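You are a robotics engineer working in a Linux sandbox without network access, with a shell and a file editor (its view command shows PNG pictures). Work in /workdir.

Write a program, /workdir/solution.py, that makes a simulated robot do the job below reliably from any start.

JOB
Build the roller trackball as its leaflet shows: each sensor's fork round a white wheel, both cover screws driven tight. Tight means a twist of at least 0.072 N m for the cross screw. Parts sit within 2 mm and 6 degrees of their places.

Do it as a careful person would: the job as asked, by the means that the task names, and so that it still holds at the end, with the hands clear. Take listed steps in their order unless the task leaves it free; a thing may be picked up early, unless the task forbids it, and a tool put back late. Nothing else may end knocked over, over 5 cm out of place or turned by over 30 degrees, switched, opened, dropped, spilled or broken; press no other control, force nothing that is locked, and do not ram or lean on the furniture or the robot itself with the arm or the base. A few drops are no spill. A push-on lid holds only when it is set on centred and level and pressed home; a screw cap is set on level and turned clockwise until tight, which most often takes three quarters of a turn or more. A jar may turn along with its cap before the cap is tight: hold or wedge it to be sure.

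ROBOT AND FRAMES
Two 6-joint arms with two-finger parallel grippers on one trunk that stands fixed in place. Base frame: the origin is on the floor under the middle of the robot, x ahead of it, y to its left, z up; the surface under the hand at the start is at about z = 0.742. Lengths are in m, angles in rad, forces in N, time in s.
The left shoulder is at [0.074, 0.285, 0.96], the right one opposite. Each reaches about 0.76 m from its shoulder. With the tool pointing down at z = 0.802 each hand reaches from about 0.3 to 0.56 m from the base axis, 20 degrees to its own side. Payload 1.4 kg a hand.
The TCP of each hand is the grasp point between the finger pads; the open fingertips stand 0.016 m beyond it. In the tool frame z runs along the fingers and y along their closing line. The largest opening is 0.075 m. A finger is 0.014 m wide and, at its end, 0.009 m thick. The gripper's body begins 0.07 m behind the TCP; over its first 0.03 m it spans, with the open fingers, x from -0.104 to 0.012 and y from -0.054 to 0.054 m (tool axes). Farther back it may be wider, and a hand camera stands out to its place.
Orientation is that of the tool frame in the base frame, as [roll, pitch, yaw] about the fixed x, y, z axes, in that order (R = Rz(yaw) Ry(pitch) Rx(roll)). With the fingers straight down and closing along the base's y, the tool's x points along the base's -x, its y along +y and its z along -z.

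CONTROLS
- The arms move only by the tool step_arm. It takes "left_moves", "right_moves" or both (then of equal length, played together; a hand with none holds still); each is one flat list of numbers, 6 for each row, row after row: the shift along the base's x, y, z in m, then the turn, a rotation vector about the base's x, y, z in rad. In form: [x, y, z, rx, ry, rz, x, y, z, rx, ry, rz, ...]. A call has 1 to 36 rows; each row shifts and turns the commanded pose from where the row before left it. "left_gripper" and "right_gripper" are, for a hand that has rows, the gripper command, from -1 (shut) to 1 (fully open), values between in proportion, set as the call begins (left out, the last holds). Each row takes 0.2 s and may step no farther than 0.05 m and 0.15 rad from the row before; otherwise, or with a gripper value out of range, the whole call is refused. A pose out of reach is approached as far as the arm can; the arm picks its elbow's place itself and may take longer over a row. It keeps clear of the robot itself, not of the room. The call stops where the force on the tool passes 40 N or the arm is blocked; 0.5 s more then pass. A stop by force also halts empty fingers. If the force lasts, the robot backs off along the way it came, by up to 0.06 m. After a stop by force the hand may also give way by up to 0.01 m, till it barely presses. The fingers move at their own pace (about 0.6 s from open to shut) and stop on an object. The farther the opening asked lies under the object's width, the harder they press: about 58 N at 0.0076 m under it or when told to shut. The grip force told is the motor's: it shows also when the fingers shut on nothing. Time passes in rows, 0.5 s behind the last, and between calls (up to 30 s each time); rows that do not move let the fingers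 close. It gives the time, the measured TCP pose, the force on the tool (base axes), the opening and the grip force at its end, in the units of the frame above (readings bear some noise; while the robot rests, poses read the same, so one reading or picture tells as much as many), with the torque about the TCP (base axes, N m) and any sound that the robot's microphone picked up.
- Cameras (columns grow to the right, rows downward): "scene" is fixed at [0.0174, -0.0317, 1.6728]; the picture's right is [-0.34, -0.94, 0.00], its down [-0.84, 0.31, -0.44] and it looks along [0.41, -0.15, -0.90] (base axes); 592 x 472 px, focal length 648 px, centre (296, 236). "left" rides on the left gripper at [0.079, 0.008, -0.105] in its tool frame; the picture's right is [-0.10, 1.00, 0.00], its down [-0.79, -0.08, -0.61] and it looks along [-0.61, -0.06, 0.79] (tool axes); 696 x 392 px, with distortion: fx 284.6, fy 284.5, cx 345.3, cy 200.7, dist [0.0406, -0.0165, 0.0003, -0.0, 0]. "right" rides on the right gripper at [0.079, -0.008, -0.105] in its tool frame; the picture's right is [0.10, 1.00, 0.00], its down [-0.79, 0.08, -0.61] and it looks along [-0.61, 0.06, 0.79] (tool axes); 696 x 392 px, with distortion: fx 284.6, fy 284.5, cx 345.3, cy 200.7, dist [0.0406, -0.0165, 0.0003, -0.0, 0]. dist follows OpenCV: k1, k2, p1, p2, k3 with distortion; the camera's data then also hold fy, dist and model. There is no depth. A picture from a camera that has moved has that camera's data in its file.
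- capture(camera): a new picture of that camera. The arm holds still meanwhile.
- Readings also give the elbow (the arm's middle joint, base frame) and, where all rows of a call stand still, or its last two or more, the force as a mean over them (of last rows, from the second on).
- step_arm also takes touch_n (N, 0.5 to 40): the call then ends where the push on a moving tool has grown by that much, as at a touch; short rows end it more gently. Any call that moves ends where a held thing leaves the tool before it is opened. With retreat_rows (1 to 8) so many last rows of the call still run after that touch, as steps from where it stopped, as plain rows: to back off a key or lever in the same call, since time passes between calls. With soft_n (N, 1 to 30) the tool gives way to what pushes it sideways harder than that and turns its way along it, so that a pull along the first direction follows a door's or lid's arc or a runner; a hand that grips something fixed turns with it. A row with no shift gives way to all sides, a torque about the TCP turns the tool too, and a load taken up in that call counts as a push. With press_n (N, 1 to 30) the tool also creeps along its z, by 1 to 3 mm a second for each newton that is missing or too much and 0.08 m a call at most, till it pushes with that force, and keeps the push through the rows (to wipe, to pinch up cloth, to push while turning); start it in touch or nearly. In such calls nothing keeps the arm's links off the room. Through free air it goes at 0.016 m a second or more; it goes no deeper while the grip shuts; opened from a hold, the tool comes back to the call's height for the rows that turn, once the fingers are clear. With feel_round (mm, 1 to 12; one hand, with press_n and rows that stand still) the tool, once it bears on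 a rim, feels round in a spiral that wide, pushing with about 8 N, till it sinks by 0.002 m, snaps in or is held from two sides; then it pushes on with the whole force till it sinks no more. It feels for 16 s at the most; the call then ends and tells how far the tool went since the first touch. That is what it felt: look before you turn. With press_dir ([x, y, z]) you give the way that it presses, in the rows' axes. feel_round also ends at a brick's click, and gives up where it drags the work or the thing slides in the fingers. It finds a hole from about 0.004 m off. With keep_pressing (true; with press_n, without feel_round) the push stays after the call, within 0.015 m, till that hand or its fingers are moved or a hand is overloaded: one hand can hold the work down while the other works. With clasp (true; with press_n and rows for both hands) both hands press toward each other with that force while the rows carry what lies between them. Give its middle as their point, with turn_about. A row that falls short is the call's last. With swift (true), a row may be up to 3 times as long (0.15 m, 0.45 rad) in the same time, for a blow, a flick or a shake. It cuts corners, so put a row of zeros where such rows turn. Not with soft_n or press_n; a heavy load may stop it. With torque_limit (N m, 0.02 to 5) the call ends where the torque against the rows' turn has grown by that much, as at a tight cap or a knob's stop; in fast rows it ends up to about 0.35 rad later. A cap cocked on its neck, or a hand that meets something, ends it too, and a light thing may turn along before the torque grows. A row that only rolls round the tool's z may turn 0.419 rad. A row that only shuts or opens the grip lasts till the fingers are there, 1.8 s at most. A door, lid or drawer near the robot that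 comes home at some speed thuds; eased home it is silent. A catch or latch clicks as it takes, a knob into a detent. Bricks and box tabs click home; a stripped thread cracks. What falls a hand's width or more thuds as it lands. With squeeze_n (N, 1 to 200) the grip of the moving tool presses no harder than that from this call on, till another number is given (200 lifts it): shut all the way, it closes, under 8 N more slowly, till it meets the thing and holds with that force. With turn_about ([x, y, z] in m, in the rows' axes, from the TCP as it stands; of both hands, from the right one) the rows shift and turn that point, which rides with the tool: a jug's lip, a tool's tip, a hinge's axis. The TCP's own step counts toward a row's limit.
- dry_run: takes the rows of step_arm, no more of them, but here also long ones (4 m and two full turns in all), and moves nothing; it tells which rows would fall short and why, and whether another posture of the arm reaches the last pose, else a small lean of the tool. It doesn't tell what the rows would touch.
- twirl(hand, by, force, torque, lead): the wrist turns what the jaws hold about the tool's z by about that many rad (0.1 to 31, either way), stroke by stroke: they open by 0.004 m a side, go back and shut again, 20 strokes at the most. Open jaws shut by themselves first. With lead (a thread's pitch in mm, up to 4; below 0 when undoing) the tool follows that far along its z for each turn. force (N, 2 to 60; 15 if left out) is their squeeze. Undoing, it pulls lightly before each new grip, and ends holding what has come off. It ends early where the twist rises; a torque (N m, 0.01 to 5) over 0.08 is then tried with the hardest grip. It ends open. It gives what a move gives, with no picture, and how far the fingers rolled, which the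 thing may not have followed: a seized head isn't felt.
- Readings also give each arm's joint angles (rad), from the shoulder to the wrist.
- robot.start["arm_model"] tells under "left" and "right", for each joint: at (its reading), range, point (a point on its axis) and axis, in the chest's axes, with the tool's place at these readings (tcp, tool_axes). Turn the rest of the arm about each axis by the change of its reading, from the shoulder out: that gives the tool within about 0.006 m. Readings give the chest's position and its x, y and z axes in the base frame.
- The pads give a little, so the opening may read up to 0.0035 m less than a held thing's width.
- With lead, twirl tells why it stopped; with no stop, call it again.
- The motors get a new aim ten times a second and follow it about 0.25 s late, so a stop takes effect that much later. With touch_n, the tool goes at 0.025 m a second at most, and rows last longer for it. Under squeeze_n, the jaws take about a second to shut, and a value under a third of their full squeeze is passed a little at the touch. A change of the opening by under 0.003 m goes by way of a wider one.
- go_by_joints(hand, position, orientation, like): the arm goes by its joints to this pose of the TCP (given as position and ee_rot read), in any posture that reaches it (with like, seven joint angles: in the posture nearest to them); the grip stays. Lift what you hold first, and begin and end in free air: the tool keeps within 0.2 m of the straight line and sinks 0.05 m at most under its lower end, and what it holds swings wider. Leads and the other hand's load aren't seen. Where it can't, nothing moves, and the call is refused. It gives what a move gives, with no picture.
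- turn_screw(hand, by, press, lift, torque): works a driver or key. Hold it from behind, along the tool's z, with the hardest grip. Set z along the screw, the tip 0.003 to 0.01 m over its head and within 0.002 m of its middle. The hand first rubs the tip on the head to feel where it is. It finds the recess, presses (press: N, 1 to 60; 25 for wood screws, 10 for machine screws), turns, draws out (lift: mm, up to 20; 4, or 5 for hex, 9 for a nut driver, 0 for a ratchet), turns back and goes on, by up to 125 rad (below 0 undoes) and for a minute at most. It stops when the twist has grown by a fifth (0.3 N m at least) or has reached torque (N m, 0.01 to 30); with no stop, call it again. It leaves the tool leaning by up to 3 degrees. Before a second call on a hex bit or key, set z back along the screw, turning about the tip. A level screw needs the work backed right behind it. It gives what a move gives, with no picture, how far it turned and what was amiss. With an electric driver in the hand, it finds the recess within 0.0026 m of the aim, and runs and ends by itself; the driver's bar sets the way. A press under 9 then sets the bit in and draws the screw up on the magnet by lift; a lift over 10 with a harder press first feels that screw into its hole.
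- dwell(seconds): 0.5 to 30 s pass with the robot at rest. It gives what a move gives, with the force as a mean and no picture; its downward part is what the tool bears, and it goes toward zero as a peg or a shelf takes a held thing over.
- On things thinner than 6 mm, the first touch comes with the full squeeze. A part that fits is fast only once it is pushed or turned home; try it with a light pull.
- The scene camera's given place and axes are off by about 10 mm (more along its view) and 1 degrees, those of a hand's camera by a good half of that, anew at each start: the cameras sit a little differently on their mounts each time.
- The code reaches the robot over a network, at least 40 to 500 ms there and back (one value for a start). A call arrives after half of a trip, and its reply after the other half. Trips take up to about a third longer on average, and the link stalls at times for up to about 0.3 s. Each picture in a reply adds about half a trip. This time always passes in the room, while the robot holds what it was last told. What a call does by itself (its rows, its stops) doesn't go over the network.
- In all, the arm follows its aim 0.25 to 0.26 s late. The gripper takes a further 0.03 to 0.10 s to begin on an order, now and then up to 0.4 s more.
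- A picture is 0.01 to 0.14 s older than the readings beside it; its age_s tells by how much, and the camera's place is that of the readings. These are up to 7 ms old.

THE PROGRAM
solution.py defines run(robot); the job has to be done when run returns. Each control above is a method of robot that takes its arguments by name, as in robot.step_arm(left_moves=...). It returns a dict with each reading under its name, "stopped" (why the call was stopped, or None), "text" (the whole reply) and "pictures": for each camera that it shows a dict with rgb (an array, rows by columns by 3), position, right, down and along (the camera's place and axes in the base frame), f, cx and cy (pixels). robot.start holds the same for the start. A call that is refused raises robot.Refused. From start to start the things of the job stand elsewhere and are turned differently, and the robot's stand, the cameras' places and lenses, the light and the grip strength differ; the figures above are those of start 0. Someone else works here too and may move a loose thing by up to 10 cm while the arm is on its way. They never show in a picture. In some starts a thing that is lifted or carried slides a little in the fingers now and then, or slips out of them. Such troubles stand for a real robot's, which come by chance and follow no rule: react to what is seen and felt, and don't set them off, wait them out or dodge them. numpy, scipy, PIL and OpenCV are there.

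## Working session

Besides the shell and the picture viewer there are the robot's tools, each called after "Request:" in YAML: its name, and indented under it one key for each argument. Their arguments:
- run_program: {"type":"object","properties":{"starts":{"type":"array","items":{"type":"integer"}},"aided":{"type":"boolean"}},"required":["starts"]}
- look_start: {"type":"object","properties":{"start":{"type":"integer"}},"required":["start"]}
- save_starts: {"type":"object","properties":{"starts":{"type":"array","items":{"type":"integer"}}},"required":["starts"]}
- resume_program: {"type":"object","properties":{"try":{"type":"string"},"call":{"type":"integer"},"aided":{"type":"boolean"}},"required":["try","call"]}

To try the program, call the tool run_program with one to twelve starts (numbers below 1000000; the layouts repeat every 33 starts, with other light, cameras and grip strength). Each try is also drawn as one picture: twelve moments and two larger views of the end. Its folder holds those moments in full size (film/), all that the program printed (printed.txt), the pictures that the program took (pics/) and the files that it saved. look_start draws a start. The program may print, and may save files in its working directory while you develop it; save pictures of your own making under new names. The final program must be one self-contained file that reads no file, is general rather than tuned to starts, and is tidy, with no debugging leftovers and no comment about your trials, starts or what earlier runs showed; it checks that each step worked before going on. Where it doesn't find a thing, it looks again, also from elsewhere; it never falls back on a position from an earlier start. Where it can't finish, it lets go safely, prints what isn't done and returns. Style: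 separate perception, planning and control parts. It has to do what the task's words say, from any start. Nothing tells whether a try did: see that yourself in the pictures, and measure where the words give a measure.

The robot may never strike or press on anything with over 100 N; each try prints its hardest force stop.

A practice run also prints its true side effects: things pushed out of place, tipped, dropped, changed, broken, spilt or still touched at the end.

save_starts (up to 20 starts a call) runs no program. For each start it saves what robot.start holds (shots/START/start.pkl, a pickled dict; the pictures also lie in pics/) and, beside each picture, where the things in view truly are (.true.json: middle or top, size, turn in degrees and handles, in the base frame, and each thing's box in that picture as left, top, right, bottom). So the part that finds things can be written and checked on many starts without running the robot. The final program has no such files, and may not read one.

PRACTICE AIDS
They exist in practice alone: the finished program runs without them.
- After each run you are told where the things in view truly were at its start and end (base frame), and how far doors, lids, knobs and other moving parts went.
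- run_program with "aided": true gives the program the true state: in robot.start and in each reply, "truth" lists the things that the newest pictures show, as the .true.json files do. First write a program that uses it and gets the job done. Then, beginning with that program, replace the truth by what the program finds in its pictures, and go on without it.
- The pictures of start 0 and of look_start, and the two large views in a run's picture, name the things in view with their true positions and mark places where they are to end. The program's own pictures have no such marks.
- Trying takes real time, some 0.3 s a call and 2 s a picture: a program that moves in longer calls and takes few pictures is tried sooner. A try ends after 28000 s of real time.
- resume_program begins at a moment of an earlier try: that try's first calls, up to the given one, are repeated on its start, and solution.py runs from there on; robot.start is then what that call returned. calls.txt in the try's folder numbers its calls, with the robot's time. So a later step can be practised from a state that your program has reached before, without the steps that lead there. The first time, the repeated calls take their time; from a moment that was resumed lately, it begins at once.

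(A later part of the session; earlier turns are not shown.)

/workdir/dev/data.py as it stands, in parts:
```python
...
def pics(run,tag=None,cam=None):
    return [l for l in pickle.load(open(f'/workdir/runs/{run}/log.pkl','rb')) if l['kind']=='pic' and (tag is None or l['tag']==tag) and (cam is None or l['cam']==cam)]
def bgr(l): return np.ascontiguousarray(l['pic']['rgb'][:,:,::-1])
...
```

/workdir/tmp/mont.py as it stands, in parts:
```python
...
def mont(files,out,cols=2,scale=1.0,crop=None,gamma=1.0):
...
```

```bash
cd /workdir; cat src/a_geometry.py; cat src/c_match.py
```

```text
"""Builds the roller trackball.

The file has four parts: geometry (frames and the shapes of the things), perception
(fitting those shapes to the hand cameras' pictures), planning (grasps, reach, clearance)
and control (moving the soft arms, and the steps of the job).
Poses are 4 x 4 matrices in metres; shapes are written down in millimetres.
"""
import itertools

import cv2
import numpy as np
from scipy.optimize import least_squares
from scipy.spatial import ConvexHull
from scipy.spatial.transform import Rotation

MM = 1e-3
DEG = np.pi / 180
TABLE = 0.742
HANDS = ("left", "right")
UP = np.array([0.0, 0.0, 1.0])


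# ======================================================================================
# Geometry
# ======================================================================================

def skew(v):
    return np.array([[0, -v[2], v[1]], [v[2], 0, -v[0]], [-v[1], v[0], 0]])


def rotation(vector):
    angle = np.linalg.norm(vector)
    if angle < 1e-12:
        return np.eye(3)
    k = skew(np.asarray(vector) / angle)
    return np.eye(3) + np.sin(angle) * k + (1 - np.cos(angle)) * k @ k


def turn_of(matrix):
    """The rotation vector of a rotation matrix (or of a pose)."""
    return Rotation.from_matrix(matrix[:3, :3]).as_rotvec()


def pose(position=(0, 0, 0), matrix=np.eye(3)):
    result = np.eye(4)
    result[:3, :3] = matrix
    result[:3, 3] = position
    return result


def shift(x=0.0, y=0.0, z=0.0):
    return pose((x, y, z))


def turn(x=0.0, y=0.0, z=0.0):
    return pose(matrix=rotation((x, y, z)))


def flat(x, y, yaw, z=TABLE):
    return pose((x, y, z), rotation((0, 0, yaw)))


def inverse(frame):
    return pose(-frame[:3, :3].T @ frame[:3, 3], frame[:3, :3].T)


def apply(frame, points):
    return np.asarray(points) @ frame[:3, :3].T + frame[:3, 3]


def nudge(step):
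    """The pose of a six-vector: shift, then rotation vector."""
    return pose(step[:3], rotation(step[3:6]))


def step_of(frame):
    return np.r_[frame[:3, 3], turn_of(frame)]


def gap_between(start, end):
    """Shift and turn, in the base's axes, that take one pose to another."""
    return np.r_[end[:3, 3] - start[:3, 3], turn_of(end[:3, :3] @ start[:3, :3].T)]


def moved_by(frame, step):
    return pose(frame[:3, 3] + step[:3], rotation(step[3:6]) @ frame[:3, :3])


def blend(start, end, share):
    return moved_by(start, gap_between(start, end) * share)


def yaw_of(frame):
    return np.arctan2(frame[1, 0], frame[0, 0])


def wrap(angle, period=2 * np.pi):
    return (angle + period / 2) % period - period / 2


def unit(vector):
    return vector / np.linalg.norm(vector, axis=-1, keepdims=True)


class Shape:
    """A union of convex pieces, each given as (corner points in mm, material)."""

    def __init__(self, pieces, spacing=1.5):
        self.materials = [material for _, material in pieces]
        self.corners = np.vstack([points for points, _ in pieces]) * MM
        self.planes, self.middles, self.radii = [], [], []
        ends, shares, faces = [], [], []
        first = 0
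        for points, _ in pieces:
            points = np.asarray(points, float) * MM
            hull = ConvexHull(points)
            self.planes.append(np.unique(hull.equations.round(7), axis=0))
            self.middles.append((points.min(0) + points.max(0)) / 2)
            self.radii.append(np.linalg.norm(points - self.middles[-1], axis=1).max())
            for face, neighbours in enumerate(hull.neighbors):
                for corner, other in enumerate(neighbours):
                    normals = hull.equations[[face, other], :3]
                    if other < face or normals[0] @ normals[1] > 0.99999:
                        continue
                    a, b = np.delete(hull.simplices[face], corner)
                    count = max(1, int(np.linalg.norm(points[a] - points[b]) / MM / spacing + 0.37))
                    ends += [(first + a, first + b)] * count
                    shares += list((np.arange(count) + 0.5) / count)
                    faces += [normals] * count
            first += len(points)
        self.middles, self.radii = np.array(self.middles), np.array(self.radii)
        self.ends, self.shares, self.faces = np.array(ends), np.array(shares)[:, None], np.array(faces)
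        a, b = self.corners[self.ends[:, 0]], self.corners[self.ends[:, 1]]
        self.points, self.tangents = a + (b - a) * self.shares, unit(b - a)
        self.sharp = (self.faces[:, 0] * self.faces[:, 1]).sum(1) < 0.85

    def outline(self, eye):
        """Indices of the edge points that face the eye: creases and silhouettes."""
        facing = np.einsum("nkj,nj->nk", self.faces, eye - self.points) > 0
        return np.flatnonzero((facing[:, 0] != facing[:, 1]) | (facing[:, 0] & self.sharp))

    def cast(self, eye, rays):
        """For unit rays from the eye: distance, piece and normal of the first hit."""
        depth = np.full(len(rays), np.inf)
        piece = np.full(len(rays), -1)
        normal = np.zeros((len(rays), 3))
        offsets = self.middles - eye
        near = (offsets ** 2).sum(1)[:, None] - (offsets @ rays.T) ** 2 < self.radii[:, None] ** 2
        for index in np.flatnonzero(near.any(1)):
            chosen, planes = np.flatnonzero(near[index]), self.planes[index]
            slope = rays[chosen] @ planes[:, :3].T + 1e-12
            reach = -(planes[:, :3] @ eye + planes[:, 3]) / slope
            entries = np.where(slope < 0, reach, -np.inf)
            face = entries.argmax(1)
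            entry = entries[np.arange(len(chosen)), face]
            hit = (entry < np.where(slope > 0, reach, np.inf).min(1)) & (entry > 0) & (entry < depth[chosen])
            chosen = chosen[hit]
            depth[chosen], piece[chosen], normal[chosen] = entry[hit], index, planes[face[hit], :3]
        return depth, piece, normal


def box(xs, ys, zs, material):
    return np.array(list(itertools.product(xs, ys, zs)), float), material


def rod(stations, material, axis=2, at=(0, 0), sides=20):
    """A turned piece along one axis, from (place on the axis, radius) stations."""
    angles = np.arange(sides) * 2 * np.pi / sides
    grow = 2 / (1 + np.cos(np.pi / sides))
    points = np.array([(at[0] + grow * radius * np.cos(a), at[1] + grow * radius * np.sin(a), place)
                       for place, radius in stations for a in angles])
    return np.roll(points, (axis + 1) % 3, axis=1), material


def wall(inner, outer, span, foot, top, bevel, material):
    """A wall across x whose top is bevelled (by width and depth) toward its inner face."""
    way = np.sign(outer - inner)
    profile = [(inner, foot), (outer, foot), (outer, top), (inner + way * bevel[0], top), (inner, top - bevel[1])]
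    return np.array([(x, y, z) for x, z in profile for y in span], float), material


def placed(pieces, x=0.0, y=0.0, z=0.0, yaw=0.0):
    frame = flat(x, y, yaw * DEG, z)
    return [(apply(frame, points), material) for points, material in pieces]


def mirrored(pieces):
    """The pieces reflected in the housing's diagonal."""
    return [(points[:, [1, 0, 2]] * [-1, -1, 1], material) for points, material in pieces]


# ======================================================================================
# Perception
# ======================================================================================

class Picture:
    """A hand camera's picture, with its colours scaled so that the table has its usual tint."""

    def __init__(self, data, gain=np.ones(3)):
        self.rgb = data["rgb"].astype(np.float32) / 255 * np.float32(gain)
        self.focal = np.array([data["f"], data.get("fy", data["f"])])
        self.centre = np.array([data["cx"], data["cy"]])
        self.distortion = np.array(data.get("dist", np.zeros(5)), float)
        self.height, self.width = self.rgb.shape[:2]
        self.softened = {}

    def project(self, points):
        """Pixels of points that are given in the camera's frame."""
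        x, y = (points[..., :2] / np.maximum(points[..., 2:], 1e-3)).T
        k1, k2, p1, p2, k3 = self.distortion
        r2 = np.minimum(x * x + y * y, 3.0)
        scale = 1 + r2 * (k1 + r2 * (k2 + r2 * k3))
        bent = np.array([x * scale + 2 * p1 * x * y + p2 * (r2 + 2 * x * x),
                         y * scale + 2 * p2 * x * y + p1 * (r2 + 2 * y * y)])
        return bent.T * self.focal + self.centre

    def rays(self, pixels):
        """Unit rays, in the camera's frame, through pixels."""
        pixels = np.asarray(pixels, float).reshape(-1, 2)
        rays = np.c_[(pixels - self.centre) / self.focal, np.ones(len(pixels))]
        for _ in range(4):
            rays[:, :2] += (pixels - self.project(rays)) / self.focal
        return unit(rays)

    def holds(self, pixels, margin=3):
        return ((pixels > margin) & (pixels < [self.width - 1 - margin, self.height - 1 - margin])).all(-1)

    def sample(self, pixels, blur=0.0):
        """Colours at a two-dimensional array of pixels."""
        if blur not in self.softened:
            self.softened[blur] = cv2.GaussianBlur(self.rgb, (0, 0), blur) if blur else self.rgb
        return cv2.remap(self.softened[blur], pixels.astype(np.float32), None, cv2.INTER_LINEAR,
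                         borderMode=cv2.BORDER_REPLICATE)


def cast_into(bodies, rays, up):
    """Depth and expected colour along camera rays; bodies are (shape, pose in the camera's frame)."""
    depth = np.full(len(rays), np.inf)
    colour = np.tile(COLOURS["table"], (len(rays), 1))
    for shape, frame in bodies:
        reach, piece, normal = shape.cast(inverse(frame)[:3, 3], rays @ frame[:3, :3])
        hit = reach < depth
        light = 0.55 + 0.45 * np.clip(normal[hit] @ (up @ frame[:3, :3]), 0, 1)
        depth[hit] = reach[hit]
        colour[hit] = np.array([COLOURS[name] for name in shape.materials])[piece[hit]] * light[:, None]
    return depth, colour


class Edges:
    """The edges that a shape should show in a picture, with the change of colour across each."""

    def __init__(self, picture, shape, frame, others, up):
        self.picture = picture
        index = shape.outline(inverse(frame)[:3, 3])
        points = apply(frame, shape.points[index])
        tangents = shape.tangents[index] @ frame[:3, :3].T
        sideways = np.cross(tangents, unit(points))
        keep = (points[:, 2] > 0.02) & picture.holds(picture.project(points)) & (np.linalg.norm(sideways, axis=1) > 0.2)
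        index, points, tangents, sideways = index[keep], points[keep], tangents[keep], unit(sideways[keep])
        rays, count = unit(points), len(points)
        aside = sideways * 0.7 / picture.focal[0]
        depth, colour = cast_into([(shape, frame)] + list(others),
                                  unit(np.vstack([rays, rays - aside, rays + aside])), up)
        before, after = colour[count:2 * count], colour[2 * count:]
        change = (after - before) / (0.25 + (after + before).mean(1, keepdims=True) / 2)
        change = change + 1.0 * (change - change.mean(1, keepdims=True))
        shiny = np.isnan(change[:, 0])
        depth = depth.reshape(3, count) - np.linalg.norm(points, axis=1)
        stepped = np.abs(np.minimum(depth[1], 1) - np.minimum(depth[2], 1)) > 1.5 * MM
        plain = np.isnan(before[:, 0]) != np.isnan(after[:, 0])
        keep = (depth[0] > -0.15 * MM) & np.where(shiny, stepped | plain, np.linalg.norm(change, axis=1) > 0.42)
        self.index, self.shiny = index[keep], shiny[keep]
        self.change = unit(np.where(shiny[:, None], 1.0, change)[keep])
        self.points = shape.points[self.index]
        self.pixels = picture.project(points[keep])
        along = unit(picture.project(points[keep] + 1e-4 * tangents[keep]) - self.pixels)
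        self.normals = np.c_[-along[:, 1], along[:, 0]]
        flip = ((picture.project(points[keep] + 1e-4 * sideways[keep]) - self.pixels) * self.normals).sum(1) < 0
        self.normals[flip] *= -1

    def response(self, reach, blur):
        """How well the picture shows each edge, at offsets along its normal."""
        offsets = np.arange(-reach - 1, reach + 1.01, 0.5)
        line = self.pixels[:, None] + offsets[None, :, None] * self.normals[:, None]
        along = self.normals[:, None, ::-1] * [1, -1]
        profile = sum(self.picture.sample(line + k * along, blur) for k in (-0.9, 0, 0.9)) / 3
        slope = (profile[:, 2:] - profile[:, :-2]) * (1 + blur) / (0.25 + profile.mean((1, 2)))[:, None, None]
        response = np.einsum("nkc,nc->nk", slope, self.change)
        response[self.shiny] = np.linalg.norm(slope[self.shiny], axis=2)
        return offsets[1:-1], response

    def search(self, reach, blur):
        """Finds each edge's nearest strong match: sets its offset (pixels) and its weight."""
        offsets, response = self.response(reach, blur)
        left, middle, right = response[:, :-2], response[:, 1:-1], response[:, 2:]
        merit = np.where((middle >= left) & (middle > right), np.clip(middle, 0, 0.6), 0)
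        best = (merit * np.exp(-0.5 * (offsets[1:-1] / (0.7 * reach)) ** 2)).argmax(1)
        rows = np.arange(len(best))
        left, middle, right = left[rows, best], middle[rows, best], right[rows, best]
        self.offsets = offsets[1:-1][best] + np.clip(0.25 * (right - left) / np.maximum(2 * middle - left - right, 1e-6), -0.5, 0.5)
        self.weights = np.clip((merit[rows, best] - 0.04) / 0.16, 0, 1)
        self.targets = self.pixels + self.offsets[:, None] * self.normals

    def best_shift(self, reach):
        """The shift of the whole outline, in pixels, at which the picture agrees with it most."""
        offsets, response = self.response(int(1.42 * reach) + 1, 1.0)
        response = np.clip(response, -0.1, 0.3)
        grid = np.array(list(itertools.product(np.arange(-reach, reach + 0.1), repeat=2)))
        column = np.rint((self.normals @ grid.T - offsets[0]) * 2).astype(int)
        merit = np.take_along_axis(response, column, 1).sum(0)
        return grid[(merit * (1 - 0.1 * (grid ** 2).sum(1) / reach ** 2)).argmax()]

    def misfit(self, frame):
        """Residuals (pixels) at a pose, and their derivatives by a step in the shape's own frame."""
        points = apply(frame, self.points)
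        residuals = ((self.picture.project(points) - self.targets) * self.normals).sum(1)
        scaled = self.normals * self.picture.focal / points[:, 2:]
        gradient = np.c_[scaled, -(scaled * points[:, :2]).sum(1) / points[:, 2]] @ frame[:3, :3]
        return residuals, np.c_[gradient, np.cross(self.points, gradient)]


class Fit:
    """A shape's pose in a camera's frame, how sure it is, and what share of its edges was found."""

    def __init__(self, frame, information=np.zeros((6, 6)), share=0.0, count=0):
        self.frame, self.information, self.share, self.count = frame, information, share, count


def fit_shape(picture, shape, guess, spread, others=(), up=None, reach=6):
    """Refines a guessed pose; spread is its uncertainty (six values or a covariance, own frame)."""
    up = guess[:3, 2] if up is None else up
    prior = np.linalg.inv(np.diag(np.square(spread)) if np.ndim(spread) == 1 else spread)
    frame, swell = guess, 0.0
    for stage, (width, blur) in enumerate([(4, 1.0), (2.5, 0.6), (1.5, 0.0), (1.5, 0.0)]):
        edges = Edges(picture, shape, frame, others, up)
        if len(edges.index) < 8:
            return Fit(guess)
        start = np.zeros(len(edges.index))
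        if stage == 0 and reach > 2:
            slide = edges.best_shift(reach)
            edges.pixels, start = edges.pixels + slide, edges.normals @ slide
        edges.search(width, blur)
        polarity = np.where(edges.shiny, 0, edges.change.sum(1) / np.sqrt(3))
        noise = 0.25 * np.sqrt(1 + len(edges.index) / 25) * (1 + blur)
        for iteration in range(5):
            residuals, slopes = edges.misfit(frame)
            residuals = residuals + swell * polarity
            judged = residuals + start if iteration == 0 else residuals
            weights = edges.weights / (1 + (judged / (0.3 * width)) ** 2) ** 2 / noise ** 2
            slopes = np.c_[slopes, polarity]
            normal = slopes.T @ (slopes * weights[:, None])
            pull = slopes.T @ (residuals * weights) + np.r_[prior @ step_of(inverse(guess) @ frame), swell * 25]
            normal[6, 6] += 25
            information = normal[:6, :6] - np.outer(normal[6, :6], normal[6, :6]) / normal[6, 6]
            normal[:6, :6] += prior
            step = -np.linalg.solve(normal, pull)
            frame, swell = frame @ nudge(step), swell + step[6]
    found = edges.weights * (np.abs(residuals) < 0.8)
    return Fit(frame, information, found.mean(), found.sum())
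```

```bash
cd /workdir; cat dev/kin.py dev/ex.py dev/data.py dev/models.py dev/cal_h.py; cat solution.py
```

```text
import numpy as np
from scipy.spatial.transform import Rotation as Rot
IDX=[0,1,3,4,5,6]
def rotv(v):
    a=np.linalg.norm(v)
    if a<1e-12: return np.eye(3)
    x,y,z=np.asarray(v)/a
    K=np.array([[0,-z,y],[z,0,-x],[-y,x,0]])
    return np.eye(3)+np.sin(a)*K+(1-np.cos(a))*K@K
def logr(R): return Rot.from_matrix(R).as_rotvec()
def T(R=None,p=None):
    M=np.eye(4)
    if R is not None: M[:3,:3]=R
    if p is not None: M[:3,3]=p
    return M
def inv(M): return T(M[:3,:3].T,-M[:3,:3].T@M[:3,3])
def down(yaw=0,pitch=0,roll=0):
    return rotv([0,0,np.radians(yaw)])@rotv([0,np.radians(pitch),0])@rotv([np.radians(roll),0,0])@np.diag([-1.,1,-1])
def pose(r,h): return T(Rot.from_euler('xyz',r[h+'_ee_rot']).as_matrix(),r[h+'_position'])
def joints(r,h): return np.array(r[h+'_joint angles'])[IDX]
class Kin:
    def __init__(s,start,h):
        m=start['arm_model'][h]
        s.at=np.array(m['at'])[IDX]; s.P=np.array(m['point'])[IDX]+[0,0,0.96]; s.A=np.array(m['axis'])[IDX]
        s.A/=np.linalg.norm(s.A,axis=1)[:,None]
        s.lim=np.array(m['range'])[IDX]
        s.T0=T(Rot.from_matrix(np.array(m['tool_axes']).T).as_matrix(),np.array(m['tcp'])+[0,0,0.96])
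    def chain(s,q):
        M=np.eye(4);P=[];A=[]
        for j in range(6):
            P.append(M[:3,:3]@s.P[j]+M[:3,3]);A.append(M[:3,:3]@s.A[j])
            R=rotv(s.A[j]*(q[j]-s.at[j]));M=M@T(R,s.P[j]-R@s.P[j])
        return M@s.T0,np.array(P),np.array(A)
    def fk(s,q): return s.chain(q)[0]
    def jac(s,q):
        M,P,A=s.chain(q)
        return M,np.vstack([np.cross(A,M[:3,3]-P).T,A.T])
    def ik(s,G,q0):
        q=np.array(q0,float)
        for i in range(60):
            M,J=s.jac(q);e=np.r_[G[:3,3]-M[:3,3],logr(G[:3,:3]@M[:3,:3].T)]
            if np.abs(e).max()<1e-7: break
            d=np.linalg.solve(J.T@J+1e-8*np.eye(6),J.T@e); q+=d*min(1,0.3/np.abs(d).max())
        return q
# exploration helpers
from kin import *
import pickle,time
class Bot:
    def __init__(s,robot):
        s.robot=robot; s.r=robot.start; s.log=[]
        st=robot.start
        if 'arm_model' not in st: st=pickle.load(open('/workdir/shots/0/start.pkl','rb'))
        s.K={h:Kin(st,h) for h in('left','right')}
        s.cmd={h:pose(s.r,h) for h in('left','right')}
    def rows(s,h,Ts,**kw):
        mv=[];C=s.cmd[h]
        for G in Ts:
            mv+=[float(x) for x in np.r_[G[:3,3]-C[:3,3],logr(G[:3,:3]@C[:3,:3].T)]];C=G
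        r=s.robot.step_arm(**{h+'_moves':mv},**kw)
        s.cmd[h]=C;s.r=r
        s.log.append(dict(kind='move',h=h,cmd=C,r={k:v for k,v in r.items() if k!='pictures'},kw=kw))
        return r
    def line(s,h,G,step=0.03,astep=0.12):
        C=s.cmd[h];dp=G[:3,3]-C[:3,3];rv=logr(G[:3,:3]@C[:3,:3].T)
        n=int(max(np.linalg.norm(dp)/step,np.linalg.norm(rv)/astep))+1
        return [T(rotv(rv*i/n)@C[:3,:3],C[:3,3]+dp*i/n) for i in range(1,n+1)]
    def go(s,h,G,still=1,step=0.03,**kw):
        L=s.line(h,G,step)+[G]*still
        while len(L)>36:
            s.rows(h,L[:30],**kw);L=L[30:]
        return s.rows(h,L,**kw)
    def cap(s,c,tag=''):
        r=s.robot.capture(camera=c)
        s.log.append(dict(kind='pic',cam=c,tag=tag,pic=r['pictures'][c],truth=r.get('truth'),r={k:v for k,v in s.r.items() if k!='pictures'},cmd=dict(s.cmd)))
        return r['pictures'][c]
    def save(s): pickle.dump(s.log,open('log.pkl','wb'))

BAND=np.array([7,24,13,13,14,13])*1e-3
CAM={'right':([0.079,-0.008,-0.105],[0.10,1,0],[-0.79,0.08,-0.61],[-0.61,0.06,0.79])}
def camT(p):
    R=np.array([p['right'],p['down'],p['along']]).T
    return T(Rot.from_matrix(R).as_matrix(),p['position'])
class Bot2(Bot):
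    def __init__(s,robot):
        super().__init__(robot)
        st=robot.start
        s.X={h:inv(pose(st,h))@camT(st['pictures'][h]) for h in('left','right')}
        s.lag={h:np.array([BAND,-BAND]) for h in('left','right')}
    def q(s,h): return s.K[h].ik(pose(s.r,h),joints(s.r,h))
    def solve(s,h,G):
        K=s.K[h];az=np.arctan2(G[1,3]-K.P[0][1],G[0,3]-0.06)*K.A[0][2]
        q=K.ik(G,[az,0.6,1.5,1.0,1.57,0.0])
        q[5]=(q[5]+np.pi)%(2*np.pi)-np.pi
        ok=np.abs(K.fk(q)-G).max()<1e-4 and (q>K.lim[:,0]+0.04).all() and (q<K.lim[:,1]-0.04).all()
        return q if ok else None
    def jpath(s,h,Q,**kw):
        K=s.K[h];prev=s.q(h);q0=prev.copy();L=[];C=s.cmd[h]
        for q in Q:
            d=q-prev;w=np.clip(np.abs(d)/0.0007,0,1)
            G=K.fk(q+np.where(d>0,s.lag[h][0],s.lag[h][1])*w);prev=q
            n=int(max(np.linalg.norm(G[:3,3]-C[:3,3])/0.048,np.linalg.norm(logr(G[:3,:3]@C[:3,:3].T))/0.145))+1
            rv=logr(G[:3,:3]@C[:3,:3].T)
            L+=[T(rotv(rv*i/n)@C[:3,:3],C[:3,3]+(G[:3,3]-C[:3,3])*i/n) for i in range(1,n+1)];C=G
        while len(L)>36:
            s.rows(h,L[:30],**kw);L=L[30:]
        r=s.rows(h,L,**kw);s.log[-1].update(want=Q[-1],q0=q0)
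        return r
    def jseg(s,h,a,c,step=0.035):
        K=s.K[h];A=K.fk(a);C=K.fk(c)
        n=int(max(np.linalg.norm(A[:3,3]-C[:3,3])/step,np.abs(a-c).max()/0.11))+1
        return [a+(c-a)*i/n for i in range(1,n+1)]
    def via(s,h,G,up=0.86,**kw):
        q=s.q(h);qt=s.solve(h,G)
        if qt is None: print('unreachable',np.round(G[:3,3],3));return None
        A=s.K[h].fk(q);A[2,3]=max(A[2,3],up);B=G.copy();B[2,3]=max(B[2,3],up)
        qa=s.K[h].ik(A,q);qb=s.K[h].ik(B,qt)
        L=s.jseg(h,q,qa)+s.jseg(h,qa,qb)+s.jseg(h,qb,qt,0.02)
        L=L[:-1]+[L[-1]*0.6+L[-2]*0.4,L[-1]*0.85+L[-2]*0.15,L[-1]]
        return s.jpath(h,L,**kw)
    def view(s,h,tgt,R,zmin,ang=20,dist=0.05):
        d=R@np.array([-np.sin(np.radians(ang)),0,np.cos(np.radians(ang))])
        while True:
            p=np.array(tgt)-d*dist-R@s.X[h][:3,3]
            pts=[p+R@np.array(v) for v in([0,.045,.016],[0,-.045,.016],[0.1,0,-.105],[0.012,.06,-.07],[0.012,-.06,-.07])]
            if min(x[2] for x in pts)>zmin: return T(R,p)
            dist+=0.002
import pickle,numpy as np,cv2,sys,glob
sys.path.insert(0,'/workdir/tmp');sys.path.insert(0,'/workdir/dev')
from mont import mont
from ex import *
np.set_printoptions(precision=2,suppress=True,linewidth=200)
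def pics(run,tag=None,cam=None):
    return [l for l in pickle.load(open(f'/workdir/runs/{run}/log.pkl','rb')) if l['kind']=='pic' and (tag is None or l['tag']==tag) and (cam is None or l['cam']==cam)]
def bgr(l): return np.ascontiguousarray(l['pic']['rgb'][:,:,::-1])
def proj(p,X,C=None):
    C=camT(p) if C is None else C
    x=(np.atleast_2d(X)-C[:3,3])@C[:3,:3];u=x[:,:2]/x[:,2:]
    if 'dist' in p:
        k1,k2,p1,p2,k3=p['dist'];r2=(u**2).sum(1,keepdims=True)
        u=u*(1+k1*r2+k2*r2**2)+np.c_[2*p1*u[:,0]*u[:,1],p1*(r2[:,0]+2*u[:,1]**2)]
    return u*[p['f'],p.get('fy',p['f'])]+[p['cx'],p['cy']]
def crop(im,c,w,h):
    return cv2.getRectSubPix(im,(w,h),(float(round(c[0]))+0.5*(w%2==0),float(round(c[1]))+0.5*(h%2==0)))
import sys;sys.path.insert(0,'/workdir/dev')
from data import *
exec(open('/workdir/src/a_geometry.py').read())
COLOURS={k:np.array(v,float) for k,v in dict(table=(.55,.65,.68),grey=(.33,.33,.35),white=(.85,.85,.82),green=(.1,.55,.22),black=(.06,.06,.06),finger=(.13,.13,.13),steel=(np.nan,)*3,brass=(.8,.6,.15),blue=(.2,.4,.68),red=(.8,.08,.1),cream=(.92,.88,.78),ring=(.18,.18,.18),rubber=(.16,.14,.12),handle=(.15,.28,.62)).items()}
exec(open('/workdir/src/c_match.py').read())
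def rpose(r,h): return pose(r[h+'_position'],Rotation.from_euler('xyz',r[h+'_ee_rot']).as_matrix())
def truth_of(l,name,k=0):
    t=[t for t in l['truth'] if t['name']==name]
    return flat(*t[k]['centre'][:2],t[k]['yaw']*DEG) if len(t)>k else None
def draw(pic,items,scale=3,roi=None,gamma=0.7,search=True):
    im=(255*np.clip(pic.rgb[:,:,::-1],0,1)**gamma).astype(np.uint8)
    E=[Edges(pic,s,f,[(a,b) for a,b,*_ in items if b is not f],u[0] if u else f[:3,2]) for s,f,*u in items]
    if roi is None:
        px=E[0].pixels;roi=[*np.maximum(px.min(0)-8,0).astype(int),*(px.max(0)+8).astype(int)]
    im=cv2.resize(im[roi[1]:roi[3],roi[0]:roi[2]],None,fx=scale,fy=scale,interpolation=cv2.INTER_CUBIC)
    for e in E:
        if len(e.index)==0: continue
        e.search(1.5,0)
        for p,w,o in zip(e.pixels,e.weights,e.offsets):
            c=(0,0,255) if w>0.4 and abs(o)<0.8 else (255,0,255)
            cv2.circle(im,tuple(np.rint(((p-roi[:2]+0.5)*scale-0.5)*16).astype(int)),16 if scale<5 else 24,c,-1,cv2.LINE_AA,4)
    return im
def calibrate(build,P,views,free,rounds=3,width=1.5,spacing=1.5,spread=None,prior=2.0,verbose=True):
    """views: list of dict(pic,frame,others,[up],[spread],[guess])"""
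    for it in range(rounds):
        sh=Shape(build(P),spacing);V0=sh.corners
        dV=[]
        for k in free:
            Q=dict(P);Q[k]+=0.01;dV.append((np.vstack([p for p,_ in build(Q)])*MM-V0)/0.01)
        dV=np.array(dV);A=np.eye(len(free))/prior**2;bb=np.zeros(len(free));sh_=[]
        for v in views:
            sp=v.get('spread',[.01,.01,.01,.1,.1,.1])
            f=fit_shape(v['pic'],sh,v['frame'],sp,v.get('others',()),v.get('up'),reach=2)
            if 'spread' not in v: v['frame']=f.frame
            v['fit']=f;sh_.append(f.share)
            e=Edges(v['pic'],sh,f.frame,v.get('others',()),v.get('up',f.frame[:3,2]))
            if len(e.index)<8: continue
            e.search(width,0)
            r,J=e.misfit(f.frame);w=e.weights/(1+(r/(0.45*width))**2)**2/(0.25*np.sqrt(1+len(r)/25))**2
            s=sh.shares[e.index];d=dV[:,sh.ends[e.index,0]]*(1-s)+dV[:,sh.ends[e.index,1]]*s
            G=np.einsum('knj,nj->nk',d,J[:,:3]);J=np.c_[J,np.where(e.shiny,0,e.change.sum(1)/3**.5)]
            pr=np.diag(np.r_[1/np.square(sp),25]);N=J.T@(J*w[:,None])+pr;C=J.T@(G*w[:,None]);Ni=np.linalg.inv(N)
            gj=J.T@(r*w)+pr@np.r_[step_of(inverse(v['frame'])@f.frame),0]
            A+=G.T@(G*w[:,None])-C.T@Ni@C;bb+=G.T@(r*w)-C.T@Ni@gj
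        st=-np.linalg.solve(A,bb);sd=np.sqrt(np.diag(np.linalg.inv(A)))
        for k,x in zip(free,st): P[k]+=float(x)
        if verbose: print('share',round(np.mean(sh_),3),'maxstep',np.abs(st).max().round(2))
    print(', '.join(f'{k}={P[k]:.2f}~{s:.2f}' for k,s in zip(free,sd)))
    return P
def cradle(P,half,mat='white'):
    out=[]
    for yaw in(0,180):
        a,b=half-P['cw']/2,half+P['cw']/2
        one=[box((a,b),(-P['pin'],P['pin']),(P['floor'],P['bed']),mat),wall(half+P['ein'],half+P['eout'],(-P['ew'],P['ew']),P['floor'],P['etop'],(P['eb'],P['ed']),mat)]
        one+=placed([wall(P['pin'],P['pout'],(-b,-a),P['floor'],P['ptop'],(P['pb'],P['pd']),mat)],yaw=90)
        one+=placed([wall(P['pin'],P['pout'],(a,b),P['floor'],P['ptop'],(P['pb'],P['pd']),mat)],yaw=-90)
        out+=placed(one,yaw=yaw)
    return out
def housing(P):
    o=[box((-55,55),(-55,55),(0,P['floor']),'grey')]
    for yaw in(0,90,180,270):
        o+=placed([box((P['win'],56),(-56,56),(0,P['wtop']),'grey'),box((P['win'],P['lout']),(-P['lout'],P['lout']),(P['wtop'],P['ltop']),'grey')],yaw=yaw)
    for s in(1,-1):
        o+=[rod([(P['floor'],P['br']),(P['btop'],P['br'])],'grey',at=(s*P['boss'],-s*P['boss'])),rod([(P['btop']-1,P['hr']),(P['btop']+.02,P['hr'])],'black',at=(s*P['boss'],-s*P['boss']),sides=12)]
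    half=placed(cradle(P,P['ehalf']),P['ex'],P['ey'])
    so=[]
    for yaw,a,b in((0,P['sa'],P['sb']),(180,P['sa'],P['sb']),(90,P['sb'],P['sa']),(270,P['sb'],P['sa'])):
        so+=placed([wall(a,a+P['st'],(-b-P['st'],b+P['st']),P['floor'],P['stop2' if yaw==270 else 'stop'],(P['sbev'],P['sd']),'green')],yaw=yaw)
    half+=placed(so,P['sx'],P['sy'])
    return o+half+mirrored(half)+placed(cradle(P,P['ihalf']),P['ir']*.5**.5,-P['ir']*.5**.5,yaw=45)
PH=dict(floor=3,win=51,wtop=21,lout=53.5,ltop=24,br=7,btop=41,boss=42,hr=2.5,cw=4,pin=7.8,pout=10.3,bed=8,ptop=18,pb=2,pd=2.5,ein=2.5,eout=4.5,ew=7.5,etop=12,eb=1.5,ed=1.5,ehalf=14.5,ex=0,ey=21,ihalf=13,ir=23,sa=8.5,sb=5,st=2,stop=11,sbev=1.5,sd=2,sx=25,sy=38)
from models import *
P,_=pickle.load(open('/workdir/tmp/calh.pkl','rb'))
for k in 'wtop ltop bed ptop etop stop floor'.split(): P[k]+=2.3
P['stop2']=P['stop']-4.5
sh=Shape(housing(P));views=[]
for run in('007_start8','007_start17','007_start2','007_start0'):
  for l in pics(run,'housing'):
    pic=Picture(l['pic']);best=None
    if truth_of(l,'trackball housing') is None: continue
    for dy in (0,4,-4,8,-8):
        G=inverse(camT(l['pic']))@truth_of(l,'trackball housing')@turn(z=dy*DEG)
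        f=fit_shape(pic,sh,G,[.01,.01,.01,.05,.05,.05],reach=25)
        for k in range(2): f=fit_shape(pic,sh,f.frame,[.01,.01,.01,.05,.05,.05],reach=3)
        if best is None or f.share>best.share: best=f
        if best.share>0.55: break
    if best.share>0.45: views.append(dict(pic=pic,frame=best.frame,l=l,run=run))
P=calibrate(housing,P,views,['stop','stop2','floor','boss','wtop','ltop'],rounds=2,width=3)
free=[k for k in P if k!='btop']
P=calibrate(housing,P,views,free,rounds=8,width=1.5)
print([float(round(v['fit'].share,2)) for v in views])
pickle.dump((P,[(v['run'],v['frame'],{k:x for k,x in v['l'].items()}) for v in views]),open('/workdir/tmp/calh2.pkl','wb'))
sh=Shape(housing(P))
mont([draw(views[i]['pic'],[(sh,views[i]['frame'])],3,[190,0,500,200]) for i in (6,8,10,15)],'/workdir/tmp/a.png',2)
import sys;sys.path.insert(0,'/workdir/dev')
from ex import *
def run(robot):
    b=Bot2(robot)
    h='right';p=[0.525,-0.326]
    b.rows(h,[b.cmd[h]]*4,right_gripper=-1)
    b.via(h,T(down(0,-10),[p[0]-0.01,p[1]+0.085,0.757]))
    b.via(h,T(down(0,-10),[p[0]-0.03,p[1]-0.07,0.757]),up=0.7)
    b.via(h,T(down(0,-10),[p[0]-0.03,p[1]-0.07,0.9]))
    b.save()
```

```bash
cd /workdir; cat > tmp/v1.py <<'E'
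import sys;sys.path.insert(0,'/workdir/dev')
from models import *
for run in('007_start8','007_start17','007_start2'):
    for l in pics(run):
        print(run,l['tag'],l['cam'],np.round(l['pic']['position'],3),[t['name'][:8] for t in l['truth']])
l=pics('007_start8','cover')[0]
for t in l['truth']: print(t)
mont([bgr(l) for l in pics('007_start8','cover')+pics('007_start2','cover')][:6],'tmp/a.png',2)
E
OMP_NUM_THREADS=1 python tmp/v1.py | cut -c1-200 | tail -60
```

```text
007_start17 housing right [ 0.43 -0.15  0.86] ['trackbal', 'encoder ', 'encoder ', 'brass id', 'optical ', 'optical ', 'red ball', 'trackbal', 'cross sc', 'blue scr', 'roller r', 'red plug', 'green pl
007_start17 housing right [0.29 0.03 0.86] ['trackbal', 'encoder ', 'encoder ', 'brass id', 'optical ', 'optical ', 'red ball', 'trackbal', 'cross sc', 'cross sc', 'blue scr', 'roller r', 'blue plu', 
007_start17 housing right [ 0.25 -0.05  0.86] ['trackbal', 'encoder ', 'encoder ', 'brass id', 'optical ', 'optical ', 'red ball', 'trackbal', 'cross sc', 'cross sc', 'blue scr', 'roller r', 'blue plu
007_start17 housing right [ 0.35 -0.17  0.86] ['trackbal', 'encoder ', 'encoder ', 'brass id', 'optical ', 'optical ', 'red ball', 'trackbal', 'cross sc', 'blue scr', 'roller r', 'red plug', 'green pl
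007_start17 sensor right [ 0.41 -0.14  0.91] ['trackbal', 'encoder ', 'encoder ', 'brass id', 'optical ', 'optical ', 'red ball', 'trackbal', 'cross sc', 'cross sc', 'roller r', 'blue scr', 'yellow p'
007_start17 sensor right [ 0.38 -0.06  0.85] ['trackbal', 'encoder ', 'encoder ', 'brass id', 'optical ', 'optical ', 'red ball', 'trackbal', 'cross sc', 'cross sc', 'roller r', 'blue scr', 'white tr'
007_start17 sensor right [ 0.44 -0.22  0.85] ['trackbal', 'encoder ', 'encoder ', 'brass id', 'optical ', 'optical ', 'red ball', 'trackbal', 'cross sc', 'cross sc', 'roller r', 'blue scr', 'white tr'
007_start17 sensor right [ 0.37 -0.16  0.85] ['trackbal', 'encoder ', 'encoder ', 'brass id', 'optical ', 'optical ', 'red ball', 'trackbal', 'cross sc', 'cross sc', 'roller r', 'blue scr', 'white tr'
007_start17 sensor right [ 0.45 -0.01  0.86] ['trackbal', 'encoder ', 'encoder ', 'brass id', 'optical ', 'optical ', 'red ball', 'trackbal', 'cross sc', 'cross sc', 'roller r', 'blue scr', 'white tr'
007_start17 sensor right [ 0.54 -0.2   0.86] ['trackbal', 'encoder ', 'encoder ', 'brass id', 'optical ', 'optical ', 'red ball', 'trackbal', 'cross sc', 'roller r', 'blue scr', 'white tr', 'yellow p'
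007_start17 rest right [ 0.43 -0.03  0.88] ['trackbal', 'encoder ', 'encoder ', 'brass id', 'optical ', 'optical ', 'red ball', 'trackbal', 'cross sc', 'cross sc', 'roller r', 'blue scr', 'trackbal', 
007_start17 rest right [ 0.5  -0.19  0.88] ['trackbal', 'encoder ', 'encoder ', 'brass id', 'optical ', 'optical ', 'red ball', 'trackbal', 'cross sc', 'roller r', 'blue scr', 'trackbal', 'yellow p', 
007_start17 rest right [ 0.43 -0.12  0.88] ['trackbal', 'encoder ', 'encoder ', 'brass id', 'optical ', 'optical ', 'red ball', 'trackbal', 'cross sc', 'cross sc', 'roller r', 'blue scr', 'trackbal', 
007_start17 cover right [ 0.31 -0.24  0.92] ['trackbal', 'encoder ', 'encoder ', 'brass id', 'optical ', 'optical ', 'red ball', 'trackbal', 'cross sc', 'cross sc', 'white tr', 'yellow p', 'roller r',
007_start17 cover right [ 0.31 -0.12  0.88] ['trackbal', 'encoder ', 'encoder ', 'brass id', 'optical ', 'optical ', 'red ball', 'trackbal', 'cross sc', 'cross sc', 'white tr', 'yellow p', 'roller r',
007_start17 cover right [ 0.36 -0.34  0.88] ['trackbal', 'encoder ', 'encoder ', 'brass id', 'optical ', 'optical ', 'red ball', 'trackbal', 'cross sc', 'cross sc', 'white tr', 'yellow p', 'blue scr',
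007_start17 driver right [0.35 0.09 0.92] ['trackbal', 'encoder ', 'encoder ', 'brass id', 'optical ', 'optical ', 'red ball', 'trackbal', 'cross sc', 'cross sc', 'blue scr', 'blue plu', 'yellow p', '
007_start17 driver right [ 0.41 -0.02  0.92] ['trackbal', 'encoder ', 'encoder ', 'brass id', 'optical ', 'optical ', 'red ball', 'trackbal', 'cross sc', 'blue scr', 'red plug', 'blue plu', 'green pl'
007_start17 driver right [ 0.44 -0.07  0.88] ['trackbal', 'encoder ', 'encoder ', 'brass id', 'optical ', 'optical ', 'red ball', 'trackbal', 'cross sc', 'blue scr', 'blue plu', 'red plug', 'yellow p'
007_start2  scene [0.3  0.52 1.34] ['trackbal', 'encoder ', 'encoder ', 'brass id', 'optical ', 'optical ', 'red ball', 'trackbal', 'cross sc', 'cross sc', 'white tr', 'yellow p', 'green pl', 'red plu
007_start2 housing right [ 0.33 -0.11  0.92] ['trackbal', 'encoder ', 'encoder ', 'brass id', 'optical ', 'optical ', 'red ball', 'trackbal', 'cross sc', 'cross sc', 'blue scr', 'roller r', 'blue plu'
007_start2 housing right [ 0.32 -0.06  0.92] ['trackbal', 'encoder ', 'encoder ', 'brass id', 'optical ', 'optical ', 'red ball', 'trackbal', 'cross sc', 'cross sc', 'blue scr', 'roller r', 'blue plu'
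007_start2 housing right [ 0.36 -0.02  0.92] ['trackbal', 'encoder ', 'encoder ', 'brass id', 'optical ', 'optical ', 'red ball', 'trackbal', 'cross sc', 'cross sc', 'blue scr', 'roller r', 'blue plu'
007_start2 housing right [ 0.38 -0.14  0.92] ['trackbal', 'encoder ', 'encoder ', 'brass id', 'optical ', 'optical ', 'red ball', 'trackbal', 'cross sc', 'cross sc', 'blue scr', 'roller r', 'blue plu'
007_start2 housing right [ 0.43 -0.12  0.91] ['trackbal', 'encoder ', 'encoder ', 'brass id', 'optical ', 'optical ', 'red ball', 'trackbal', 'cross sc', 'cross sc', 'blue scr', 'roller r', 'red plug'
007_start2 housing right [ 0.45 -0.17  0.86] ['trackbal', 'encoder ', 'encoder ', 'brass id', 'optical ', 'optical ', 'red ball', 'trackbal', 'cross sc', 'cross sc', 'blue scr', 'roller r', 'red plug'
007_start2 housing right [0.32 0.02 0.86] ['trackbal', 'encoder ', 'encoder ', 'brass id', 'optical ', 'optical ', 'red ball', 'trackbal', 'cross sc', 'cross sc', 'blue scr', 'roller r', 'blue plu', '
007_start2 housing right [ 0.28 -0.05  0.86] ['trackbal', 'encoder ', 'encoder ', 'brass id', 'optical ', 'optical ', 'red ball', 'trackbal', 'cross sc', 'cross sc', 'blue scr', 'roller r', 'blue plu'
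007_start2 housing right [ 0.36 -0.18  0.86] ['trackbal', 'encoder ', 'encoder ', 'brass id', 'optical ', 'optical ', 'red ball', 'trackbal', 'cross sc', 'cross sc', 'blue scr', 'roller r', 'blue plu'
007_start2 sensor right [ 0.48 -0.25  0.85] ['trackbal', 'encoder ', 'encoder ', 'brass id', 'optical ', 'optical ', 'red ball', 'trackbal', 'cross sc', 'cross sc', 'roller r', 'white tr', 'yellow p',
007_start2 sensor right [ 0.46 -0.42  0.85] ['trackbal', 'encoder ', 'encoder ', 'brass id', 'optical ', 'optical ', 'red ball', 'trackbal', 'cross sc', 'cross sc', 'roller r', 'white tr', 'yellow p',
007_start2 sensor right [ 0.43 -0.33  0.85] ['trackbal', 'encoder ', 'encoder ', 'brass id', 'optical ', 'optical ', 'red ball', 'trackbal', 'cross sc', 'cross sc', 'roller r', 'white tr', 'yellow p',
007_start2 sensor right [ 0.57 -0.24  0.86] ['trackbal', 'encoder ', 'encoder ', 'brass id', 'optical ', 'optical ', 'red ball', 'trackbal', 'cross sc', 'cross sc', 'white tr', 'yellow p', 'roller r',
007_start2 sensor right [ 0.55 -0.45  0.86] ['trackbal', 'encoder ', 'encoder ', 'brass id', 'optical ', 'optical ', 'red ball', 'trackbal', 'cross sc', 'cross sc', 'white tr', 'yellow p', 'roller r',
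007_start2 rest right [ 0.42 -0.07  0.88] ['trackbal', 'encoder ', 'encoder ', 'brass id', 'optical ', 'optical ', 'red ball', 'trackbal', 'cross sc', 'cross sc', 'roller r', 'trackbal', 'blue scr', '
007_start2 rest right [ 0.48 -0.23  0.88] ['trackbal', 'encoder ', 'encoder ', 'brass id', 'optical ', 'optical ', 'red ball', 'trackbal', 'cross sc', 'cross sc', 'roller r', 'trackbal', 'blue scr', '
007_start2 rest right [ 0.42 -0.16  0.88] ['trackbal', 'encoder ', 'encoder ', 'brass id', 'optical ', 'optical ', 'red ball', 'trackbal', 'cross sc', 'cross sc', 'roller r', 'trackbal', 'blue scr', '
007_start2 rest right [ 0.57 -0.21  0.92] ['trackbal', 'encoder ', 'encoder ', 'brass id', 'optical ', 'optical ', 'red ball', 'trackbal', 'cross sc', 'cross sc', 'roller r', 'trackbal', 'blue scr', '
007_start2 cover right [ 0.3  -0.25  0.92] ['trackbal', 'encoder ', 'encoder ', 'brass id', 'optical ', 'optical ', 'red ball', 'trackbal', 'cross sc', 'cross sc', 'white tr', 'yellow p', 'roller r', 
007_start2 cover right [ 0.3  -0.14  0.88] ['trackbal', 'encoder ', 'encoder ', 'brass id', 'optical ', 'optical ', 'red ball', 'trackbal', 'cross sc', 'cross sc', 'white tr', 'yellow p', 'roller r', 
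007_start2 cover right [ 0.35 -0.36  0.88] ['trackbal', 'encoder ', 'encoder ', 'brass id', 'optical ', 'optical ', 'red ball', 'trackbal', 'cross sc', 'cross sc', 'white tr', 'yellow p', 'roller r', 
007_start2 driver right [0.37 0.12 0.93] ['trackbal', 'encoder ', 'encoder ', 'brass id', 'optical ', 'optical ', 'red ball', 'trackbal', 'cross sc', 'cross sc', 'blue scr', 'yellow p', 'blue plu', 'r
007_start2 driver right [0.43 0.01 0.92] ['trackbal', 'encoder ', 'encoder ', 'brass id', 'optical ', 'optical ', 'red ball', 'trackbal', 'cross sc', 'cross sc', 'blue scr', 'blue plu', 'red plug', 'y
007_start2 driver right [ 0.46 -0.04  0.88] ['trackbal', 'encoder ', 'encoder ', 'brass id', 'optical ', 'optical ', 'red ball', 'trackbal', 'cross sc', 'cross sc', 'blue scr', 'blue plu', 'yellow p',
{'name': 'trackball housing', 'centre': [0.375, -0.112, 0.762], 'size': [0.112, 0.112, 0.041], 'yaw': 80.0, 'tilt': 0, 'foot_top_z': [0.742, 0.783]}
{'name': 'encoder roller', 'centre': [0.511, 0.003, 0.76], 'size': [0.021, 0.021, 0.044], 'yaw': -85.0, 'tilt': 90, 'foot_top_z': [0.749, 0.771]}
{'name': 'encoder roller', 'centre': [0.516, -0.048, 0.76], 'size': [0.021, 0.021, 0.044], 'yaw': -85.0, 'tilt': 90, 'foot_top_z': [0.749, 0.771]}
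{'name': 'brass idler roller', 'centre': [0.515, -0.099, 0.76], 'size': [0.015, 0.015, 0.032], 'yaw': -85.0, 'tilt': 90, 'foot_top_z': [0.752, 0.768]}
{'name': 'optical fork sensor', 'centre': [0.425, -0.228, 0.756], 'size': [0.016, 0.016, 0.028], 'yaw': 44.0, 'tilt': 0, 'foot_top_z': [0.742, 0.77]}
{'name': 'optical fork sensor', 'centre': [0.473, -0.258, 0.756], 'size': [0.016, 0.016, 0.028], 'yaw': 13.0, 'tilt': 0, 'foot_top_z': [0.742, 0.77]}
{'name': 'red ball', 'centre': [0.557, -0.164, 0.775], 'size': [0.051, 0.051, 0.051], 'yaw': 95.0, 'tilt': 0, 'foot_top_z': [0.75, 0.801]}
{'name': 'trackball cover', 'centre': [0.297, -0.277, 0.757], 'size': [0.112, 0.112, 0.031], 'yaw': 10.0, 'tilt': 0, 'foot_top_z': [0.742, 0.773]}
{'name': 'cross screw', 'centre': [0.495, -0.19, 0.758], 'size': [0.009, 0.009, 0.02], 'yaw': 95.0, 'tilt': 0, 'foot_top_z': [0.748, 0.768]}
{'name': 'white trackball', 'centre': [0.454, -0.393, 0.76], 'size': [0.028, 0.028, 0.028], 'yaw': 83.0, 'tilt': 0, 'foot_top_z': [0.746, 0.774]}
{'name': 'yellow parts tray', 'centre': [0.454, -0.393, 0.75], 'size': [0.054, 0.054, 0.016], 'yaw': 83.0, 'tilt': 0, 'foot_top_z': [0.742, 0.758]}
{'name': 'blue screwdriver', 'centre': [0.328, 0.018, 0.757], 'size': [0.204, 0.034, 0.031], 'yaw': 5.0, 'tilt': 0, 'foot_top_z': [0.742, 0.773], 'handles': [[0.271, 0.013, 0.757]]}
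{'name': 'roller rest', 'centre': [0.526, -0.088, 0.751], 'size': [0.224, 0.104, 0.019], 'yaw': -85.0, 'tilt': 0, 'foot_top_z': [0.742, 0.761]}
{'name': 'green plug', 'centre': [0.258, 0.131, 0.748], 'size': [0.012, 0.012, 0.05], 'yaw': -90.0, 'tilt': 90, 'foot_top_z': [0.742, 0.754]}
{'name': 'red plug', 'centre': [0.303, 0.131, 0.748], 'size': [0.012, 0.012, 0.05], 'yaw': -90.0, 'tilt': 90, 'foot_top_z': [0.742, 0.754]}
{'name': 'blue plug', 'centre': [0.348, 0.131, 0.748], 'size': [0.012, 0.012, 0.05], 'yaw': -90.0, 'tilt': 90, 'foot_top_z': [0.742, 0.754]}
```

View /workdir/tmp/a.png

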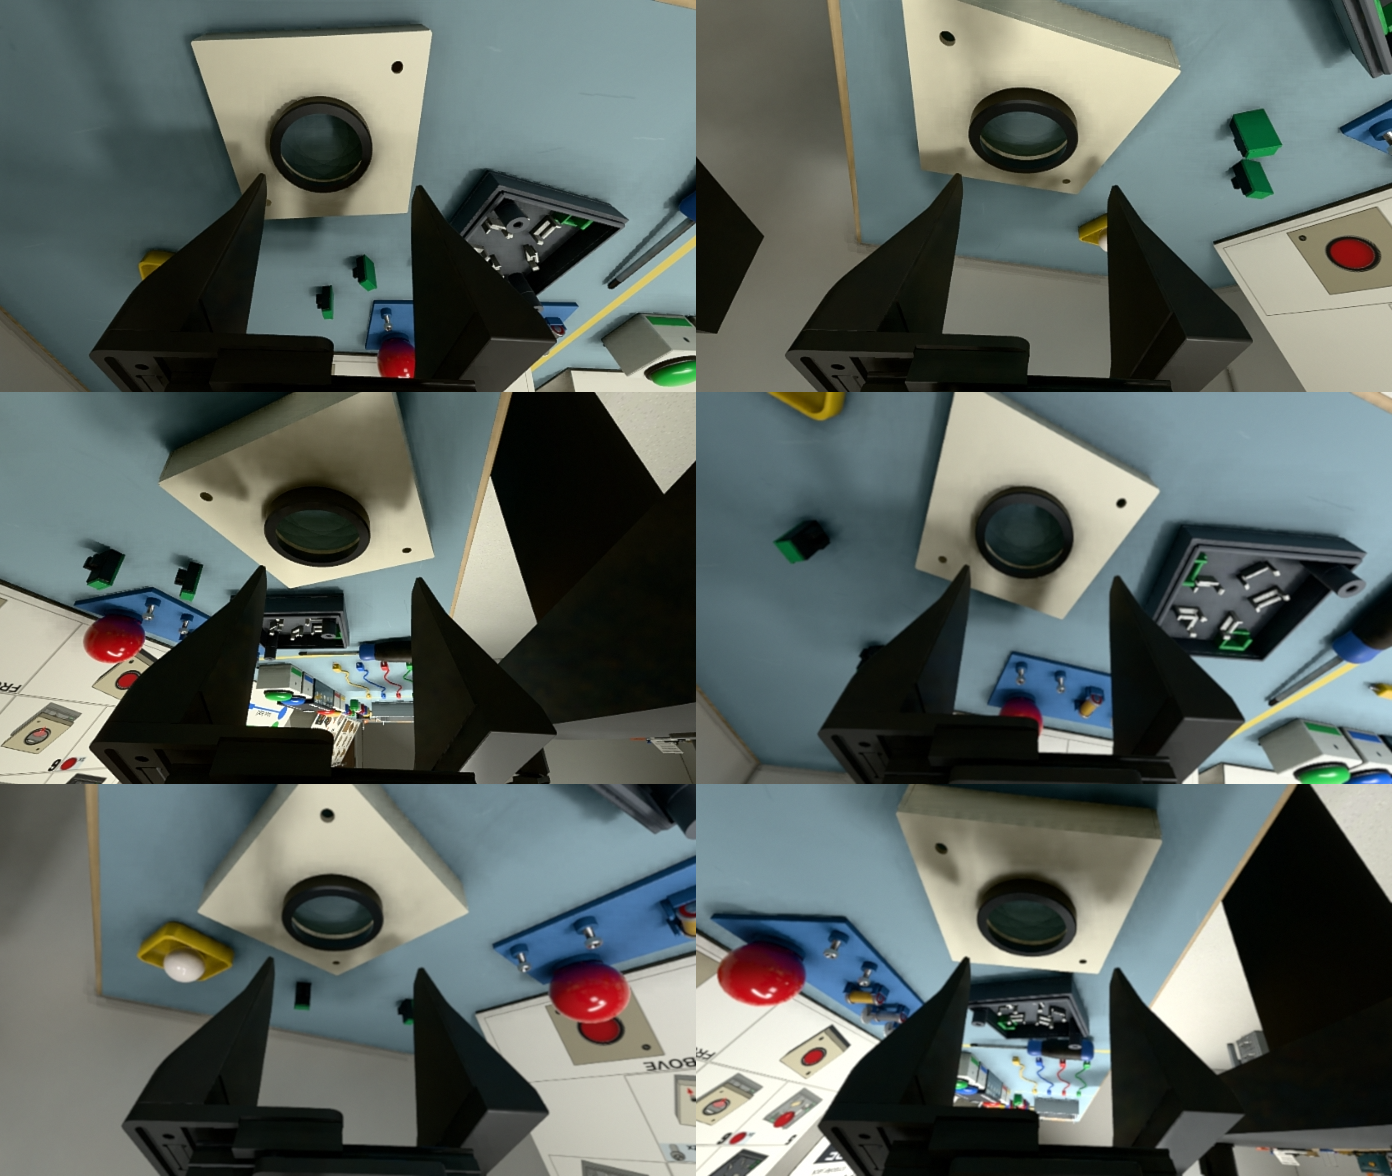

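```bash
cd /workdir; cat > tmp/v1.py <<'E'
import sys;sys.path.insert(0,'/workdir/dev')
from models import *
mont([bgr(l) for l in pics('007_start8','rest')[:2]+pics('007_start2','rest')[:1]+pics('007_start8','driver')],'tmp/a.png',2)
E
OMP_NUM_THREADS=1 python tmp/v1.py | cut -c1-200 | tail -60
```

```text
(no output)
```

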